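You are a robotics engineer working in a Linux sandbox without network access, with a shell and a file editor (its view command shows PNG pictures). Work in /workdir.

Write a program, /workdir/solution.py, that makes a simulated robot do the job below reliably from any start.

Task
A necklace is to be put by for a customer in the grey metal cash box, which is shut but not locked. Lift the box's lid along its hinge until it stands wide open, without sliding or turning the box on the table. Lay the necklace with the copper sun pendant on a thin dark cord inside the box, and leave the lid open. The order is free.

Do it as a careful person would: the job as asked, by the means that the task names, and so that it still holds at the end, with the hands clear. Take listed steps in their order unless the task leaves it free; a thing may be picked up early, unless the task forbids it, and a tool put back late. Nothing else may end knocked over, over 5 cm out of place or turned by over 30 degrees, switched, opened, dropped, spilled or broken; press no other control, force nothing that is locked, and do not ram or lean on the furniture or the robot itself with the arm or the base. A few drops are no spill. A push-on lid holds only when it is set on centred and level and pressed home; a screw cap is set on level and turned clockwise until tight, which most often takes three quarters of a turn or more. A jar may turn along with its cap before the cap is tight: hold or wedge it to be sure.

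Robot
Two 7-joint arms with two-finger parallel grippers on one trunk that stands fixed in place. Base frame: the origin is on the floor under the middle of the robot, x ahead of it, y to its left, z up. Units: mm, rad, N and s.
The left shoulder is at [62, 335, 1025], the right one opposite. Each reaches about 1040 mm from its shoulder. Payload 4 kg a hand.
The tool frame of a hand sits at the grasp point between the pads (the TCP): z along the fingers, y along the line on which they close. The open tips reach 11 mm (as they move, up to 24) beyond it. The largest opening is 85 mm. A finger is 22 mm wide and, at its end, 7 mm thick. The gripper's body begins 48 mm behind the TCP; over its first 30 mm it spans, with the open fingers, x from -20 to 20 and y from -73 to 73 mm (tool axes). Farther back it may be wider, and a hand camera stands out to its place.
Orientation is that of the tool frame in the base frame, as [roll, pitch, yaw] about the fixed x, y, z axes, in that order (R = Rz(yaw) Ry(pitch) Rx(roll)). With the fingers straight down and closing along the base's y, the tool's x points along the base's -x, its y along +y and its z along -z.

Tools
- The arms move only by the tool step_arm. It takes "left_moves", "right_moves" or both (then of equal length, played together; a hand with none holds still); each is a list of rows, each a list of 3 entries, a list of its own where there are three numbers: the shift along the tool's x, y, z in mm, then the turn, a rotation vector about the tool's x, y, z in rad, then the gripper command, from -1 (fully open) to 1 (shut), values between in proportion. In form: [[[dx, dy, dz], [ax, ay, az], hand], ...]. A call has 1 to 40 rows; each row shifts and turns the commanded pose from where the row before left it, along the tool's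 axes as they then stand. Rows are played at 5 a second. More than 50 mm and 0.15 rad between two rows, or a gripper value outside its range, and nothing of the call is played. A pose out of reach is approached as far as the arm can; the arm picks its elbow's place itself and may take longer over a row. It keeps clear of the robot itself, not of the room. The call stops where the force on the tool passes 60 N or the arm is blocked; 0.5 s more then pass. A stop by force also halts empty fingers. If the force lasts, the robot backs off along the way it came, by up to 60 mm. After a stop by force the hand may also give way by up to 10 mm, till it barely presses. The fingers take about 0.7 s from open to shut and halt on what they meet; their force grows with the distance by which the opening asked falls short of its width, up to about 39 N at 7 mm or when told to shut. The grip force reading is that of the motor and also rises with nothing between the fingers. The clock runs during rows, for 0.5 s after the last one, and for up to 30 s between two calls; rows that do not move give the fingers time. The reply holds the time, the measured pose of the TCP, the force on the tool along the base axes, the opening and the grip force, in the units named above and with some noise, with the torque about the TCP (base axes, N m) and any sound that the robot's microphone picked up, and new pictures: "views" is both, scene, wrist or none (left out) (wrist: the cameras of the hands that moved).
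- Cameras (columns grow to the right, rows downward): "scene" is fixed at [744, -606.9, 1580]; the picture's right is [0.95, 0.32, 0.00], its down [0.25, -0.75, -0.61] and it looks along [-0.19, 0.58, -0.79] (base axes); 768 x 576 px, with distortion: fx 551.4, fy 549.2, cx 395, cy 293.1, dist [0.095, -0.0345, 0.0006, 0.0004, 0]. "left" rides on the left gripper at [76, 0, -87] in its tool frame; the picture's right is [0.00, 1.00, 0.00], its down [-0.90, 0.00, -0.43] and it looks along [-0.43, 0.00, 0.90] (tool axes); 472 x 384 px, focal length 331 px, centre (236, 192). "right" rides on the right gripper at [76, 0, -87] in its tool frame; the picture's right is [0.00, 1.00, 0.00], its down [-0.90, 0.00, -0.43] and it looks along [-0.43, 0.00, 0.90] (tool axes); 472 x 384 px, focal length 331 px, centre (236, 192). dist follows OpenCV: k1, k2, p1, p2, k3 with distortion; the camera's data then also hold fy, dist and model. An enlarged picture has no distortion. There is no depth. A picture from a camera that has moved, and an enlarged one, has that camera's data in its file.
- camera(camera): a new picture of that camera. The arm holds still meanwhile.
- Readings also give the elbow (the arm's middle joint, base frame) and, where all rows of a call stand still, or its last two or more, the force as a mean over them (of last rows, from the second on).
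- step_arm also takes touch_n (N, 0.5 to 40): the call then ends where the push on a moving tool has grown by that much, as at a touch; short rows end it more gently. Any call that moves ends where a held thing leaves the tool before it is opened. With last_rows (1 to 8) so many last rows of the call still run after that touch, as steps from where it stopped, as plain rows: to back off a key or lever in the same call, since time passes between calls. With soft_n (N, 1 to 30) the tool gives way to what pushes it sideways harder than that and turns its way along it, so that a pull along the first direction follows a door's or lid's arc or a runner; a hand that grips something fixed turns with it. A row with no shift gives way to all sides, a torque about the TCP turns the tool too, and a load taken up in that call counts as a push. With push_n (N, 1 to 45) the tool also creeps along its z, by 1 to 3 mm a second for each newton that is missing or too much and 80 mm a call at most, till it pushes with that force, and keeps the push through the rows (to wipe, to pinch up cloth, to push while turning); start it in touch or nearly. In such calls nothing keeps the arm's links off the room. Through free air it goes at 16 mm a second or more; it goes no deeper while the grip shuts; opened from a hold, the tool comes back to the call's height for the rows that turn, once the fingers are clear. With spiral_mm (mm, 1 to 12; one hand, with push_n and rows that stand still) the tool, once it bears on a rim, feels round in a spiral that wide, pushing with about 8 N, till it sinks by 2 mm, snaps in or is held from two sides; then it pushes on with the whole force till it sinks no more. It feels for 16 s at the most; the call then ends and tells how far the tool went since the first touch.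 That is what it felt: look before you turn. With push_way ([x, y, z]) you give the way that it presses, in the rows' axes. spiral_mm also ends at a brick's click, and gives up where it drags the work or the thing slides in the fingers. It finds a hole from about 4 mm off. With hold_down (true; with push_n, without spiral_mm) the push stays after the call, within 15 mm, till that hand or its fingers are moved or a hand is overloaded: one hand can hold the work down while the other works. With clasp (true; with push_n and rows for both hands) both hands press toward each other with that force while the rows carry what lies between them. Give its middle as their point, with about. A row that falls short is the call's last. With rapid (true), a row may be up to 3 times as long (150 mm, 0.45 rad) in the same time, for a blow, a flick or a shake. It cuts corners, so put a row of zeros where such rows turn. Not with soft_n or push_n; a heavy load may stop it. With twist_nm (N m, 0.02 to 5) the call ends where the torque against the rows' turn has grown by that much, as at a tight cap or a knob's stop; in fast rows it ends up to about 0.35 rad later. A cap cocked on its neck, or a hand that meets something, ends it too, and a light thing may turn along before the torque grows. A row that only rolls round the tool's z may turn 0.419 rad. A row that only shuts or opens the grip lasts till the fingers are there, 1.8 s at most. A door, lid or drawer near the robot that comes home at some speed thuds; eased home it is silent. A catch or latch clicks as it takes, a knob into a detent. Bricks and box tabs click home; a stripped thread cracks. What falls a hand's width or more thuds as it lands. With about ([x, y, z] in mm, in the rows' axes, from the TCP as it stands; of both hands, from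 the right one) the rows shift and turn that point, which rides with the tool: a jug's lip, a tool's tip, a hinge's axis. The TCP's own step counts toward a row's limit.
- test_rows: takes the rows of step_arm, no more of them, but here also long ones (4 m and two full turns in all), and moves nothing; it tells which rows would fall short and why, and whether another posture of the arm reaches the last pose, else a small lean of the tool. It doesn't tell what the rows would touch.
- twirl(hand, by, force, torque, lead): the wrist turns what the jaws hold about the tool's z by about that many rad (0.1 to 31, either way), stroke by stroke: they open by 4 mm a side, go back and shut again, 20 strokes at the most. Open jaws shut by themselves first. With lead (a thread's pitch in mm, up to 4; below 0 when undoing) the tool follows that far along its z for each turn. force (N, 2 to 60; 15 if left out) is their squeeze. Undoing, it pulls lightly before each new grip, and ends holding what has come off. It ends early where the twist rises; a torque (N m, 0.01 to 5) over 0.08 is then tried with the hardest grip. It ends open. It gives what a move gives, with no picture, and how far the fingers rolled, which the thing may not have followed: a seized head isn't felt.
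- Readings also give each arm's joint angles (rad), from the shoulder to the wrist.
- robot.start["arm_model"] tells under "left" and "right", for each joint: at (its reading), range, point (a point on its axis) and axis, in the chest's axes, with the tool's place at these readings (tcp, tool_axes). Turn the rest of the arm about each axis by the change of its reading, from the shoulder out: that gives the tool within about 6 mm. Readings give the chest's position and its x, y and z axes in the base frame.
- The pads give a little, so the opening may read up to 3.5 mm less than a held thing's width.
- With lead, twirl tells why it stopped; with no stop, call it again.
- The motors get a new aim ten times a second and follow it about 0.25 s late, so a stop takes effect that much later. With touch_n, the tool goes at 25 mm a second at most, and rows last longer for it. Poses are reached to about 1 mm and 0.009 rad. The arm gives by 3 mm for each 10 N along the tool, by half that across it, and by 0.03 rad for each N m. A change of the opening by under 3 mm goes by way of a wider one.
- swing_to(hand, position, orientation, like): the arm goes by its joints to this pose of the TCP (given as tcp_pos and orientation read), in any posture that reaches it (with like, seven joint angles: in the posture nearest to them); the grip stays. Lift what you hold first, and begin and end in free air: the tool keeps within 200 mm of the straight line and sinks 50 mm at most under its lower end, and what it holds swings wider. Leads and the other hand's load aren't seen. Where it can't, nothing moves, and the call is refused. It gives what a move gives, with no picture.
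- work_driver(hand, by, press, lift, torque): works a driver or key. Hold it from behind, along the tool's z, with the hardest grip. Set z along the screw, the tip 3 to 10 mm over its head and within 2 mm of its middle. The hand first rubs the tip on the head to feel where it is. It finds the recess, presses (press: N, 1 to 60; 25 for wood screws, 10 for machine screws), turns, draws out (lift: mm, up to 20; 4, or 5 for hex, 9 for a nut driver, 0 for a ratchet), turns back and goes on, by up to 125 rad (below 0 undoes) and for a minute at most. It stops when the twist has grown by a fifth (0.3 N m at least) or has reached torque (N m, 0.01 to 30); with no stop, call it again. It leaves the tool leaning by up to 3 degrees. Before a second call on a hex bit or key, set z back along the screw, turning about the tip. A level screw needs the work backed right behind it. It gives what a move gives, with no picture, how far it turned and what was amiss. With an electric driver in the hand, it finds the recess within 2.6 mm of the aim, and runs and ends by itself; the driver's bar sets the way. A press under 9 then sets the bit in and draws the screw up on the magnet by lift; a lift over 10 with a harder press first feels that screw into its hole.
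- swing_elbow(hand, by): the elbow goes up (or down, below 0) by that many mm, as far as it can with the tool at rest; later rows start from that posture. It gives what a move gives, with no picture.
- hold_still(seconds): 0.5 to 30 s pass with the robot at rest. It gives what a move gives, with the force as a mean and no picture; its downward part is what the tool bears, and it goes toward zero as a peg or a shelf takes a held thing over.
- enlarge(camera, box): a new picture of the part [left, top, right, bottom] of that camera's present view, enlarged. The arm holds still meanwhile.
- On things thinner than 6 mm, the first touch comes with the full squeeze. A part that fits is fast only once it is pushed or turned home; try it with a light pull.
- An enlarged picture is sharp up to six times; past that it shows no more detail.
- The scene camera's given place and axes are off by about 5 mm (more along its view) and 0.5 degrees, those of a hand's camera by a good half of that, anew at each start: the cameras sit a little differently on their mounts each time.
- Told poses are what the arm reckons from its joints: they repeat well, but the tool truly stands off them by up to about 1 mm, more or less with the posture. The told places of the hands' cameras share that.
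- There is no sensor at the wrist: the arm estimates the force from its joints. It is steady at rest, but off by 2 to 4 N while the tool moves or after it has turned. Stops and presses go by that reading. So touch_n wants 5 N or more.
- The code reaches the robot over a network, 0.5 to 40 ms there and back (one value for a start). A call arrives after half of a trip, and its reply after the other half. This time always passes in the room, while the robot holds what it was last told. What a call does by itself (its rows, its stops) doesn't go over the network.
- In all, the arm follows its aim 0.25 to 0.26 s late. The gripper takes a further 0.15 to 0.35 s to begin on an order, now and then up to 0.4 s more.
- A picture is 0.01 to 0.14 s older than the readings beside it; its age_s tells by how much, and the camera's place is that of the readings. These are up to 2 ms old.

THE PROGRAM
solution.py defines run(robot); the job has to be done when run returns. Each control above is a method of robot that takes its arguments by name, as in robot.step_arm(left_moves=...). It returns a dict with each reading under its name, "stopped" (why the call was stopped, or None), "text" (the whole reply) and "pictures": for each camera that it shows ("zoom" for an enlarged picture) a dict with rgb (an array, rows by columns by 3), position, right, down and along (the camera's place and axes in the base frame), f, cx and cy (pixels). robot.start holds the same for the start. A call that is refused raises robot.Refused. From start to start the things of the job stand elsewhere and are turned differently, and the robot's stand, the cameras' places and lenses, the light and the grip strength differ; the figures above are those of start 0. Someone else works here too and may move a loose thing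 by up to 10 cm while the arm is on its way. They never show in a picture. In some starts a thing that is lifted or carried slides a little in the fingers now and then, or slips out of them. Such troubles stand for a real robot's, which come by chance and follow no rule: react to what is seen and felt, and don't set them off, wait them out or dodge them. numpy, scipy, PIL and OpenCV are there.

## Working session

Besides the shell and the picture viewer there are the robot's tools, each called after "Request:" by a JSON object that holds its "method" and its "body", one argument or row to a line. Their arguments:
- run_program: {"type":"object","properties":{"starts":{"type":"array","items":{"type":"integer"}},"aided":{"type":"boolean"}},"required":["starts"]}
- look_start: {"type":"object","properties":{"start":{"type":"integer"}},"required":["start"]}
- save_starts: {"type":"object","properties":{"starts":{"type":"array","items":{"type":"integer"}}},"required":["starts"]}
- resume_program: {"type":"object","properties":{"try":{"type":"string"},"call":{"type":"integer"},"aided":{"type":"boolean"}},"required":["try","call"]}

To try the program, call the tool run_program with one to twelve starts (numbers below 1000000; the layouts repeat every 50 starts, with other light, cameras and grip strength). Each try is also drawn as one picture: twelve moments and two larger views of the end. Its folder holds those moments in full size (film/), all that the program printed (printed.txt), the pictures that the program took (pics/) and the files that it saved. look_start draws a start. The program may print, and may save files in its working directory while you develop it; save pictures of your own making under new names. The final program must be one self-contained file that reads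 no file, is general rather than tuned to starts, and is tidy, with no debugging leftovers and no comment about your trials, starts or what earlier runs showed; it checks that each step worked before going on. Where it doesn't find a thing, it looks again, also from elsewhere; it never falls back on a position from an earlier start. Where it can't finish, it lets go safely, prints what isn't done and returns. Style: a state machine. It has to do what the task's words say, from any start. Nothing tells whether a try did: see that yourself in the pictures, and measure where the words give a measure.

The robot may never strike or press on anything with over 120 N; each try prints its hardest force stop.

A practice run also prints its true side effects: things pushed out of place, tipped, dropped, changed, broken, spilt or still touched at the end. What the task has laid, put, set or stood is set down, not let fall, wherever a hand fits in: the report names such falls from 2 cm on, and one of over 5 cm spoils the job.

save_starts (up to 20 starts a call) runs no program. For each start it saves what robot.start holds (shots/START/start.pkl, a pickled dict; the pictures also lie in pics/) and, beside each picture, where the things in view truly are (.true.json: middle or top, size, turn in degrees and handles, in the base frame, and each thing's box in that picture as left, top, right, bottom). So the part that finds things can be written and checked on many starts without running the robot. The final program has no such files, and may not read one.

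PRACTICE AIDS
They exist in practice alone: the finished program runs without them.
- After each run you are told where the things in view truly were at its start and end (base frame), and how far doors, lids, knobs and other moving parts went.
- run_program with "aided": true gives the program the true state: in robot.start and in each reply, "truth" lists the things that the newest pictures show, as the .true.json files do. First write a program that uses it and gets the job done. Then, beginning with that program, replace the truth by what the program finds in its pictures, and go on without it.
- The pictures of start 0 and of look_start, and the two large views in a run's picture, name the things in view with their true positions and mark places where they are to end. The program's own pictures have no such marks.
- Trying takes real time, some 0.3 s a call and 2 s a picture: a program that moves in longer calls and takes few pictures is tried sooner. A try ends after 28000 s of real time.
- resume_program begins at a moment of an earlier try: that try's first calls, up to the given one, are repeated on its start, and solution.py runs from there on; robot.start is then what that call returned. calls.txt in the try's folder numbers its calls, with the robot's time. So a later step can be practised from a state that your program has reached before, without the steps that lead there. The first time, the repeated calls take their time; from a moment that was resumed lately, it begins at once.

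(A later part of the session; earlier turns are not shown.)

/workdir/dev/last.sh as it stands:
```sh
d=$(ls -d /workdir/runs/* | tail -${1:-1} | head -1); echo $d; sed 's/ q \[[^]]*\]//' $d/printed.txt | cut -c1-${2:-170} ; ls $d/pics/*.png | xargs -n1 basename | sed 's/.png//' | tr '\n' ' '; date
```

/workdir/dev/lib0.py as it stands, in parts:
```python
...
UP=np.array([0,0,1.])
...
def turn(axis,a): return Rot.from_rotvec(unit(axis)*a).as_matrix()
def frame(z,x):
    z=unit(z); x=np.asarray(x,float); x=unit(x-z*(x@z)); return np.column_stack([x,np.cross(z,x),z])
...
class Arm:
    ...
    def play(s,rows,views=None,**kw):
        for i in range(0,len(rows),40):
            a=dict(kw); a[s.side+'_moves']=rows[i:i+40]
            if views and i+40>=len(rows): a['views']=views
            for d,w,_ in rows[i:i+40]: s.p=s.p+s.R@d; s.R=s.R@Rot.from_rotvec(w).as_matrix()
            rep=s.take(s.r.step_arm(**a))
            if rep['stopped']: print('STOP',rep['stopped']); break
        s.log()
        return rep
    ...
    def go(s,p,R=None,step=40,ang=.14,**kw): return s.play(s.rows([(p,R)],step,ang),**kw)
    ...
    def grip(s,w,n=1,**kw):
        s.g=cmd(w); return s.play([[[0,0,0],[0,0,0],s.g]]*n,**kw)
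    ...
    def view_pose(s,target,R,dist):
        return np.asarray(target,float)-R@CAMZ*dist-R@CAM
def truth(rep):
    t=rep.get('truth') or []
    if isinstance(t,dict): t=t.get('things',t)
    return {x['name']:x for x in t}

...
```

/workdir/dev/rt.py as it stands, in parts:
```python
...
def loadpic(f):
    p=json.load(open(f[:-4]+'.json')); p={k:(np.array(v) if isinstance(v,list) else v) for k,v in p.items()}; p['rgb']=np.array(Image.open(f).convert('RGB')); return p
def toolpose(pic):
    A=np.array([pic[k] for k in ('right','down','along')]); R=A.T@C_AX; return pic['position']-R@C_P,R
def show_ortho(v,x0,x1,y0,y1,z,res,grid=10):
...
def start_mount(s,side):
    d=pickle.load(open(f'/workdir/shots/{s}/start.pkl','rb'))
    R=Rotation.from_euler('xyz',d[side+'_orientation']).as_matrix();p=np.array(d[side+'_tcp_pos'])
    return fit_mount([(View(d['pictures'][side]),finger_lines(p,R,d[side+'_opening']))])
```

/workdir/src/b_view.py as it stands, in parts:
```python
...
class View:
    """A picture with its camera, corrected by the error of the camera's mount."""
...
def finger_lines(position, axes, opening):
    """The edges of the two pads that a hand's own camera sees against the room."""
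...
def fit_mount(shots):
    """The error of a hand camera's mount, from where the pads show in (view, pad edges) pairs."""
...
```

View /workdir/pics/m1.png

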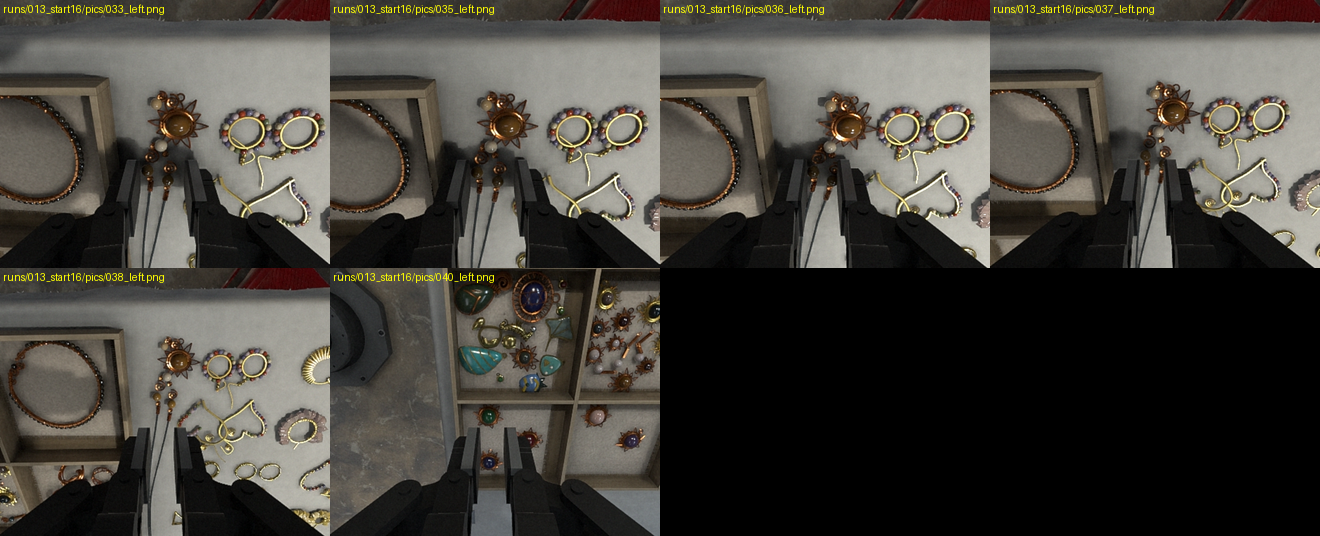

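```bash
cd /workdir; cat > dev/trial.py <<'E'
def trials(robot,LIST):
    np.set_printoptions(suppress=True)
    L=Arm(robot,'left')
    Arm.log=lambda s,tag='':None
    import builtins
    def neck(rep): return truth(rep).get('copper sun necklace')
    L.go([670,283,820],frame(-UP,[-1,.1,0]))
    for x,y,ang,W,press,W1 in LIST:
        n=neck(L.grip(W,views='wrist'))
        M=turn(UP,np.radians(n['yaw']+90))
        c=np.array(n['centre'])+M@[x-691,y-284,0];c[2]=774
        d=M@[np.cos(np.radians(ang)),np.sin(np.radians(ang)),0]
        R=frame(-UP,np.cross(UP,d))
        L.go(c+[0,0,26],R)
        L.go(c+[0,0,10],R,step=4)
        c[:2]-=(L.mp-L.p)[:2]*.7
        L.go(c+[0,0,-3],R,step=2,touch_n=5)
        z0=L.mp[2]
        L.go([*c[:2],z0-press],R)
        L.grip(W1,3,views='wrist'); a=(L.opening,L.last['left_grasp_force'],round(L.mp[2]-z0,1),L.F[2])
        r=L.go(L.p+[0,0,25],step=5)
        n2=neck(L.grip(W1,8,views='wrist'))
        print('TRIAL',(x,y,ang,W,press,W1),'from',n['centre'],n['yaw'],'z0',round(z0-774,1),'closed',[float(k) for k in a],'lifted',L.opening,L.last['left_grasp_force'],n2['centre'],n2['yaw'],n2['tilt'],'HELD' if n2['centre'][2]>762 else 'lost')
        if n2['centre'][2]>762:
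            L.go([*c[:2],z0+.5],R,step=4,touch_n=5)
        L.grip(W); L.go(c+[0,0,30],R,step=10)
E
sed -i "s/print('STOP',rep\['stopped'\])/print('STOP',rep['stopped'][26:62])/" dev/lib0.py
cat dev/lib0.py dev/trial.py > solution.py; cat >> solution.py <<'E'
def run(robot):
    trials(robot,[(640,279.5,88,17,1,0),(640,278,84,17,1,8),(630,280,86,18,1,0),(615,281,80,25,1,0),(615,281,80,25,1,17),(596,281,70,22,1,0),(660,275,84,18,1,0)])
E
```

```text
(no output)
```

Request:
{"method": "resume_program", "body": {
  "try": "007_start16",
  "call": 21,
  "aided": true
}}

```text
start 16: the program ran to its end; ended at 137 s after 71 calls; force stops 0; side effects: none; picture: runs/014_start16/film.png
truly, at the start (base frame, mm): lid of the cash box middle [719.0, -333.0, 828.0], turned to -0.0 degrees (shut 0.0, open 100.0); copper sun necklace middle [741.0, 284.0, 753.0], turned -90.0 degrees; cash box middle [715.0, -333.0, 777.0], turned -93.0 degrees; turquoise shell pendant middle [630.0, 82.0, 757.0], turned -90.0 degrees; malachite sun pendant middle [635.0, 28.0, 758.0], turned -90.0 degrees; drop charm middle [627.0, 113.0, 756.0], turned -90.0 degrees; dolphin charm middle [636.0, 103.0, 756.0], turned -90.0 degrees; lapis sun pendant middle [635.0, -27.0, 758.0], turned -90.0 degrees; green stone pendant middle [631.0, 135.0, 759.0], turned -90.0 degrees; shell charm middle [652.0, 98.0, 756.0], turned -90.0 degrees; linen liner middle [652.0, -2.0, 754.0], turned -90.0 degrees; linen liner middle [652.0, 100.0, 753.0], turned -90.0 degrees; copper sun charm middle [666.0, 85.0, 758.0], turned -90.0 degrees; seahorse charm middle [659.0, 108.0, 758.0], turned -90.0 degrees; fish bead middle [676.0, 62.0, 757.0], turned -90.0 degrees; garnet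 sun pendant middle [675.0, 0.0, 758.0], turned -90.0 degrees
truly, at the end (base frame, mm): lid of the cash box middle [831.0, -339.0, 878.0], turned to 100.0 degrees (shut 0.0, open 100.0); copper sun necklace middle [740.0, 282.0, 753.0], turned -87.0 degrees; open cash box top [720.0, -333.0, 753.0], turned -93.0 degrees; cash box middle [716.0, -333.0, 777.0], turned -93.0 degrees; jasper copper ring middle [740.0, 225.0, 757.0], turned -90.0 degrees; oval hoop earring middle [741.0, 309.0, 752.0], turned -90.0 degrees; wire heart earring middle [684.0, 318.0, 753.0], turned -90.0 degrees; wide plain copper ring middle [728.0, 201.0, 765.0], turned -90.0 degrees; oval hoop earring middle [738.0, 328.0, 752.0], turned -90.0 degrees; amethyst copper ring middle [748.0, 198.0, 757.0], turned -90.0 degrees; moonstone silver ring middle [766.0, 210.0, 757.0], turned -90.0 degrees; oblong hoop earring middle [776.0, 314.0, 751.0], turned -90.0 degrees; linen liner middle [761.0, 202.0, 754.0], turned -90.0 degrees; oblong hoop earring middle [773.0, 329.0, 751.0], turned -90.0 degrees; linen liner middle [652.0, 202.0, 754.0], turned -90.0 degrees; wire heart earring middle [683.0, 353.0, 752.0], turned -90.0 degrees
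truly, parts that move: lid of the cash box turns from 0 (shut) to 100 (open) degrees: -0 at the start, -0 to 100 on the way, 100 at the end
STOP d): the force on the tool changed by
TRIAL (640, 279.5, 88, 17, 1, 0) from [741.0, 284.0, 753.0] -90.0 z0 0.1 closed [0.0, 24.6, 2.1, 5.9] lifted 0.0 24.9 [740.0, 282.0, 753.0] -87.0 0 lost
STOP d): the force on the tool changed by
TRIAL (640, 278, 84, 17, 1, 8) from [740.0, 282.0, 753.0] -87.0 z0 15.0 closed [8.4, 0.7, -0.1, 1.9] lifted 8.0 0.1 [740.0, 282.0, 753.0] -87.0 0 lost
STOP d): the force on the tool changed by
TRIAL (630, 280, 86, 18, 1, 0) from [740.0, 282.0, 753.0] -87.0 z0 14.9 closed [0.0, 23.2, -1.4, -0.4] lifted 0.0 23.5 [740.0, 282.0, 753.0] -87.0 0 lost
STOP d): the force on the tool changed by
TRIAL (615, 281, 80, 25, 1, 0) from [740.0, 282.0, 753.0] -87.0 z0 17.4 closed [0.0, 24.6, -1.0, -0.7] lifted 0.0 25.4 [740.0, 282.0, 753.0] -87.0 0 lost
STOP d): the force on the tool changed by
TRIAL (615, 281, 80, 25, 1, 17) from [740.0, 282.0, 753.0] -87.0 z0 19.9 closed [17.2, 0.1, -4.0, 0.7] lifted 17.2 0.1 [740.0, 282.0, 753.0] -87.0 0 lost
STOP d): the force on the tool changed by
TRIAL (596, 281, 70, 22, 1, 0) from [740.0, 282.0, 753.0] -87.0 z0 20.2 closed [0.0, 23.2, -3.4, -0.2] lifted 0.0 23.5 [740.0, 282.0, 753.0] -87.0 0 lost
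STOP d): the force on the tool changed by
TRIAL (660, 275, 84, 18, 1, 0) from [740.0, 282.0, 753.0] -87.0 z0 15.2 closed [0.0, 23.8, -1.0, -0.3] lifted 0.0 23.6 [740.0, 282.0, 753.0] -87.0 0 lost
```

```bash
cd /workdir; sh dev/last.sh 1 250| grep TRIAL
```

```text
TRIAL (640, 279.5, 88, 17, 1, 0) from [741.0, 284.0, 753.0] -90.0 z0 0.1 closed [0.0, 24.6, 2.1, 5.9] lifted 0.0 24.9 [740.0, 282.0, 753.0] -87.0 0 lost
TRIAL (640, 278, 84, 17, 1, 8) from [740.0, 282.0, 753.0] -87.0 z0 15.0 closed [8.4, 0.7, -0.1, 1.9] lifted 8.0 0.1 [740.0, 282.0, 753.0] -87.0 0 lost
TRIAL (630, 280, 86, 18, 1, 0) from [740.0, 282.0, 753.0] -87.0 z0 14.9 closed [0.0, 23.2, -1.4, -0.4] lifted 0.0 23.5 [740.0, 282.0, 753.0] -87.0 0 lost
TRIAL (615, 281, 80, 25, 1, 0) from [740.0, 282.0, 753.0] -87.0 z0 17.4 closed [0.0, 24.6, -1.0, -0.7] lifted 0.0 25.4 [740.0, 282.0, 753.0] -87.0 0 lost
TRIAL (615, 281, 80, 25, 1, 17) from [740.0, 282.0, 753.0] -87.0 z0 19.9 closed [17.2, 0.1, -4.0, 0.7] lifted 17.2 0.1 [740.0, 282.0, 753.0] -87.0 0 lost
TRIAL (596, 281, 70, 22, 1, 0) from [740.0, 282.0, 753.0] -87.0 z0 20.2 closed [0.0, 23.2, -3.4, -0.2] lifted 0.0 23.5 [740.0, 282.0, 753.0] -87.0 0 lost
TRIAL (660, 275, 84, 18, 1, 0) from [740.0, 282.0, 753.0] -87.0 z0 15.2 closed [0.0, 23.8, -1.0, -0.3] lifted 0.0 23.6 [740.0, 282.0, 753.0] -87.0 0 lost
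```

```bash
cd /workdir; cat dev/lib0.py > solution.py; cat >> solution.py <<'E'
def run(robot):
    L=Arm(robot,'left')
    R0=L.R.copy()
    for x in (595,680,760,810):
        R=turn([0,1,0],.43 if x<650 else (.2 if x<700 else 0))@R0
        L.go(L.view_pose([x,278,752],R,215),R,views='wrist'); robot.enlarge(camera='left',box=[157,128,315,256])
    L.go([600,280,850],R0)
    Rn=frame(-UP,[0,1,0]); Rn=turn([1,0,0],-.75)@Rn
    L.go(L.view_pose([600,282,752],Rn,190),Rn,views='wrist'); robot.enlarge(camera='left',box=[157,128,315,256])
    L.go([600,280,900],frame(-UP,[0,1,0]))
    L.grip(0)
    R=frame(-UP,[-1,.1,0])
    L.go([700,275,800],R); L.go([700,275,782],R); L.go([700,235,782],R,step=4); L.go([700,240,830],R)
E
```

```text
(no output)
```

Request:
{"method": "run_program", "body": {
  "starts": [4]
}}

```text
start 4: the program ran to its end; ended at 20 s after 17 calls; force stops 0; side effects: none; picture: runs/015_start4/film.png
truly, at the start (base frame, mm): lid of the cash box middle [647.0, -345.0, 828.0], turned to -0.0 degrees (shut 0.0, open 100.0); copper sun necklace middle [691.0, 284.0, 753.0], turned -90.0 degrees; cash box middle [650.0, -347.0, 777.0], turned 55.0 degrees; turquoise shell pendant middle [580.0, 82.0, 757.0], turned -90.0 degrees; malachite sun pendant middle [585.0, 28.0, 758.0], turned -90.0 degrees; drop charm middle [577.0, 113.0, 756.0], turned -90.0 degrees; lapis sun pendant middle [585.0, -27.0, 758.0], turned -90.0 degrees; dolphin charm middle [586.0, 103.0, 756.0], turned -90.0 degrees; malachite stone charm middle [595.0, 67.0, 757.0], turned -90.0 degrees; green stone pendant middle [581.0, 135.0, 759.0], turned -90.0 degrees; linen liner middle [602.0, -2.0, 754.0], turned -90.0 degrees; shell charm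 middle [602.0, 98.0, 756.0], turned -90.0 degrees; linen liner middle [602.0, 100.0, 753.0], turned -90.0 degrees; seahorse charm middle [609.0, 108.0, 758.0], turned -90.0 degrees; copper sun charm middle [616.0, 85.0, 758.0], turned -90.0 degrees; cash box key middle [709.0, -380.0, 785.0], turned to 90.0 degrees (shut 0.0, open 90.0)
truly, at the end (base frame, mm): lid of the cash box middle [647.0, -345.0, 828.0], turned to -0.0 degrees (shut 0.0, open 100.0); copper sun necklace middle [691.0, 284.0, 753.0], turned -90.0 degrees; cash box middle [650.0, -347.0, 777.0], turned 55.0 degrees; jasper copper ring middle [690.0, 192.0, 757.0], turned -90.0 degrees; narrow plain copper ring middle [751.0, 199.0, 760.0], turned -89.0 degrees; carnelian copper ring middle [738.0, 179.0, 766.0], turned -90.0 degrees; moonstone silver ring middle [716.0, 177.0, 757.0], turned -90.0 degrees; wide plain copper ring middle [677.0, 168.0, 765.0], turned -90.0 degrees; linen liner middle [711.0, 169.0, 754.0], turned -90.0 degrees; amethyst copper ring middle [697.0, 165.0, 757.0], turned -90.0 degrees; oval hoop earring middle [691.0, 309.0, 752.0], turned -90.0 degrees; oblong hoop earring middle [726.0, 314.0, 751.0], turned -90.0 degrees; triangle hoop earring middle [756.0, 300.0, 751.0], turned -90.0 degrees; peridot copper ring middle [716.0, 150.0, 761.0], turned -90.0 degrees; oval hoop earring middle [688.0, 328.0, 752.0], turned -90.0 degrees; oblong hoop earring middle [723.0, 329.0, 751.0], turned -90.0 degrees
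truly, parts that move: lid of the cash box turns from 0 (shut) to 100 (open) degrees: -0 at the start, -0 to -0 on the way, -0 at the end; cash box key turns from 0 (shut) to 90 (open) degrees: 90 at the start, 90 to 90 on the way, 90 at the end
 left t 2.6 p [625.5 278.2 856.4] e [0.6 0.1 0.2] F [-0.7  1.5  1.3] open 85.1 gf 0.1 q [ 0.     1.185 -0.304  0.564  0.213  1.84   2.971] []
 left t 3.6 p [685.4 277.7 859.9] e [ 0.1 -0.4 -0.3] F [-0.5 -0.5  0.5] open 85.1 gf 0.1 q [ 0.     1.143 -0.302  0.578  0.243  1.648  2.974] []
 left t 4.6 p [744.  278.2 860.2] e [0.3 0.1 1.1] F [-1.2  0.2  0.1] open 85.1 gf 0.2 q [ 2.000e-03  1.127e+00 -2.970e-01  5.900e-01  2.720e-01  1.452e+00
  2.972e+00] []
 left t 6.0 p [780.5 278.1 859.6] e [0. 0. 0.] F [-0.5 -0.3  0.6] open 85.1 gf 0.0 q [ 0.066  1.361 -0.314  0.04   0.314  1.737  3.061] []
 left t 8.5 p [599.4 280.3 850.6] e [-0.6  0.3  0.6] F [0.  1.3 1.2] open 85.1 gf 0.0 q [-0.19   0.799 -0.503  1.421  0.41   1.026  2.747] []
 left t 11.3 p [599.6 312.2 830.6] e [0. 0. 0.] F [-2.3  2.1  1.2] open 85.1 gf 0.0 q [-0.742  1.724 -2.042  1.611  1.576  1.66   3.063] []
 left t 12.1 p [599.5 312.  830.6] e [0. 0. 0.] F [-2.5  2.2  1.2] open 85.1 gf 0.0 q [-0.742  1.723 -2.04   1.611  1.576  1.66   3.063] []
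 left t 13.8 p [599.6 311.9 829.5] e [ 0.1 -0.1 -1.1] F [-2.6  1.6  1.5] open 0.0 gf 26.0 q [-0.742  1.724 -2.039  1.611  1.576  1.658  3.063] []
 left t 15.5 p [700.8 275.1 799.1] e [ 0.8  0.1 -0.9] F [-1.4  1.2  0.9] open 0.0 gf 26.4 q [-0.291  1.532 -1.761  0.953  1.649  1.754  2.576] []
 left t 16.2 p [700.1 274.5 781.7] e [ 0.1 -0.5 -0.3] F [-1.4  1.1  1. ] open 0.0 gf 25.6 q [-0.3    1.555 -1.742  0.977  1.655  1.723  2.567] []
 left t 18.8 p [700.5 236.4 781.6] e [ 0.5  1.4 -0.4] F [0.5 4.7 1.1] open 0.0 gf 25.9 q [-0.229  1.553 -1.74   0.948  1.656  1.723  2.524] []
 left t 19.9 p [700.1 239.7 829.8] e [ 0.1 -0.3 -0.2] F [-0.8  0.4  1.8] open 0.0 gf 26.2 q [-0.223  1.484 -1.77   0.915  1.623  1.782  2.545] []
```

```bash
cd /workdir; python3 - <<'E'
exec(open('dev/rt.py').read())
d=sorted(glob.glob('runs/*'))[-1]
sh=[]
for f in sorted(glob.glob(d+'/pics/*left.png'))[:5]:
    p=loadpic(f); sh.append((View(p),finger_lines(*toolpose(p),85.1)))
m=start_mount(4,'left');print(m,fit_mount(sh))
Z=[View(loadpic(f),m) for f in sorted(glob.glob(d+'/pics/*zoom.png'))]
o=[show_ortho(Z[0],550,650,262,312,752.5,.1),show_ortho(Z[1],630,730,258,290,750.8,.1),show_ortho(Z[2],710,810,258,280,750.8,.1),show_ortho(Z[3],750,850,258,280,750.8,.1),cv2.resize(Z[4].rgb[110:270],(1000,340)).astype(np.uint8)]
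Image.fromarray(np.vstack(o)).save('pics/m1.png')
E
```

```text
[-1.62 -3.38  7.42  0.    0.    0.  ] [-1.18 -2.82  7.16  0.    0.    0.  ]
```

View /workdir/pics/m1.png

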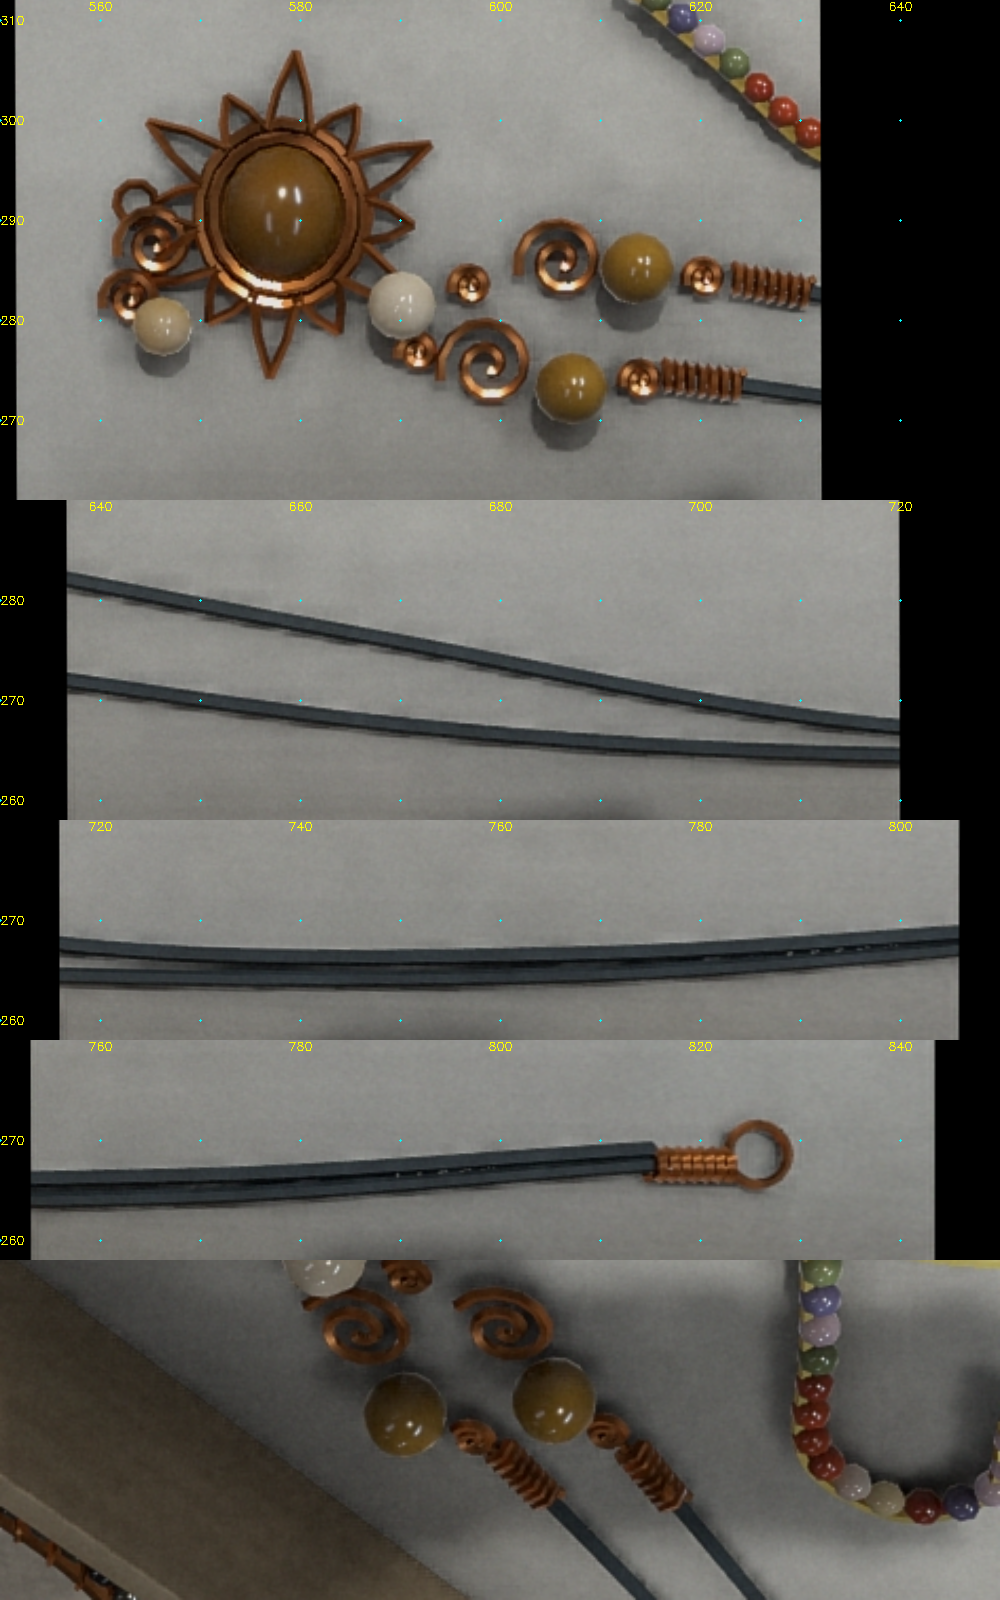

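```bash
cd /workdir && ls . dev src runs && cat dev/lib0.py dev/trial.py dev/last.sh
```

```text
.:
dev
pics
runs
shots
solution.py
src
start0

dev:
geo.py
kin.py
last.sh
lib0.py
mont.py
rt.py
t_cal.py
tab.py
trial.py
vis.py

runs:
002_start0
003_start0
004_start0
006_start16
007_start16
008_start16
009_start16
010_start16
011_start16
012_start16
013_start16
014_start16
015_start4

src:
a_base.py
b_view.py
import numpy as np, cv2, pickle
from scipy.spatial.transform import Rotation as Rot
UP=np.array([0,0,1.])
def unit(v):
    v=np.asarray(v,float); return v/np.linalg.norm(v)
def turn(axis,a): return Rot.from_rotvec(unit(axis)*a).as_matrix()
def frame(z,x):
    z=unit(z); x=np.asarray(x,float); x=unit(x-z*(x@z)); return np.column_stack([x,np.cross(z,x),z])
def cmd(w): return float(np.clip(1-2*w/85.,-1,1))
CAM=np.array([76,0,-87.]); CAMZ=unit([-.43,0,.9025])
class Arm:
    def __init__(s,robot,side):
        s.r=robot; s.side=side; s.take(robot.start); s.g=cmd(s.opening) if s.last[side+'_grasp_force']<5 else 1.
    def take(s,rep):
        s.last=rep; k=s.side+'_'
        if k+'tcp_pos' in rep:
            s.mp=np.array(rep[k+'tcp_pos'],float); s.mR=Rot.from_euler('xyz',rep[k+'orientation']).as_matrix()
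            if rep['stopped'] or not hasattr(s,'p') or np.linalg.norm(s.p-s.mp)>6: s.p,s.R=s.mp,s.mR
            s.opening=rep[k+'opening']; s.q=np.array(rep[k+'joint angles']); s.F=np.array(rep[k+'force'])
        return rep
    def rows(s,poses,step=40,ang=.14):
        out=[];p,R=s.p,s.R
        for p1,R1 in poses:
            p1=np.asarray(p1,float)
            if R1 is None: R1=R
            rv=Rot.from_matrix(R.T@R1).as_rotvec()
            n=max(1,int(np.ceil(max(np.linalg.norm(p1-p)/step,np.linalg.norm(rv)/ang))))
            d=(p1-p)/n; dR=Rot.from_rotvec(rv/n).as_matrix()
            for i in range(n):
                out.append([(R.T@d).tolist(),(rv/n).tolist(),s.g]); R=R@dR
            p=p1
        return out
    def play(s,rows,views=None,**kw):
        for i in range(0,len(rows),40):
            a=dict(kw); a[s.side+'_moves']=rows[i:i+40]
            if views and i+40>=len(rows): a['views']=views
            for d,w,_ in rows[i:i+40]: s.p=s.p+s.R@d; s.R=s.R@Rot.from_rotvec(w).as_matrix()
            rep=s.take(s.r.step_arm(**a))
            if rep['stopped']: print('STOP',rep['stopped'][26:62]); break
        s.log()
        return rep
    def log(s,tag=''):
        r=s.last
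        print(tag,s.side,'t',r.get('time'),'p',s.mp.round(1),'e',(s.mp-s.p).round(1),'F',s.F,'open',s.opening,'gf',r[s.side+'_grasp_force'],'q',s.q,[ (k,v) for k,v in r.items() if 'sound' in k or 'heard' in k])
    def go(s,p,R=None,step=40,ang=.14,**kw): return s.play(s.rows([(p,R)],step,ang),**kw)
    def path(s,poses,step=40,ang=.14,**kw): return s.play(s.rows(poses,step,ang),**kw)
    def grip(s,w,n=1,**kw):
        s.g=cmd(w); return s.play([[[0,0,0],[0,0,0],s.g]]*n,**kw)
    def swing(s,p,R,like=None):
        a={} if like is None else {'like':[float(x) for x in like]}
        s.p,s.R=np.array(p,float),R
        rep=s.take(s.r.swing_to(hand=s.side,position=[float(x) for x in p],orientation=Rot.from_matrix(R).as_euler('xyz').tolist(),**a)); s.log('swing'); return rep
    def view_pose(s,target,R,dist):
        return np.asarray(target,float)-R@CAMZ*dist-R@CAM
def truth(rep):
    t=rep.get('truth') or []
    if isinstance(t,dict): t=t.get('things',t)
    return {x['name']:x for x in t}

def tip(w): return 24.3-57.15+np.sqrt(57.15**2-(w/2-6)**2)
def trials(robot,LIST):
    np.set_printoptions(suppress=True)
    L=Arm(robot,'left')
    Arm.log=lambda s,tag='':None
    import builtins
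    def neck(rep): return truth(rep).get('copper sun necklace')
    L.go([670,283,820],frame(-UP,[-1,.1,0]))
    for x,y,ang,W,press,W1 in LIST:
        n=neck(L.grip(W,views='wrist'))
        M=turn(UP,np.radians(n['yaw']+90))
        c=np.array(n['centre'])+M@[x-691,y-284,0];c[2]=774
        d=M@[np.cos(np.radians(ang)),np.sin(np.radians(ang)),0]
        R=frame(-UP,np.cross(UP,d))
        L.go(c+[0,0,26],R)
        L.go(c+[0,0,10],R,step=4)
        c[:2]-=(L.mp-L.p)[:2]*.7
        L.go(c+[0,0,-3],R,step=2,touch_n=5)
        z0=L.mp[2]
        L.go([*c[:2],z0-press],R)
        L.grip(W1,3,views='wrist'); a=(L.opening,L.last['left_grasp_force'],round(L.mp[2]-z0,1),L.F[2])
        r=L.go(L.p+[0,0,25],step=5)
        n2=neck(L.grip(W1,8,views='wrist'))
        print('TRIAL',(x,y,ang,W,press,W1),'from',n['centre'],n['yaw'],'z0',round(z0-774,1),'closed',[float(k) for k in a],'lifted',L.opening,L.last['left_grasp_force'],n2['centre'],n2['yaw'],n2['tilt'],'HELD' if n2['centre'][2]>762 else 'lost')
        if n2['centre'][2]>762:
            L.go([*c[:2],z0+.5],R,step=4,touch_n=5)
        L.grip(W); L.go(c+[0,0,30],R,step=10)
d=$(ls -d /workdir/runs/* | tail -${1:-1} | head -1); echo $d; sed 's/ q \[[^]]*\]//' $d/printed.txt | cut -c1-${2:-170} ; ls $d/pics/*.png | xargs -n1 basename | sed 's/.png//' | tr '\n' ' '; date
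```

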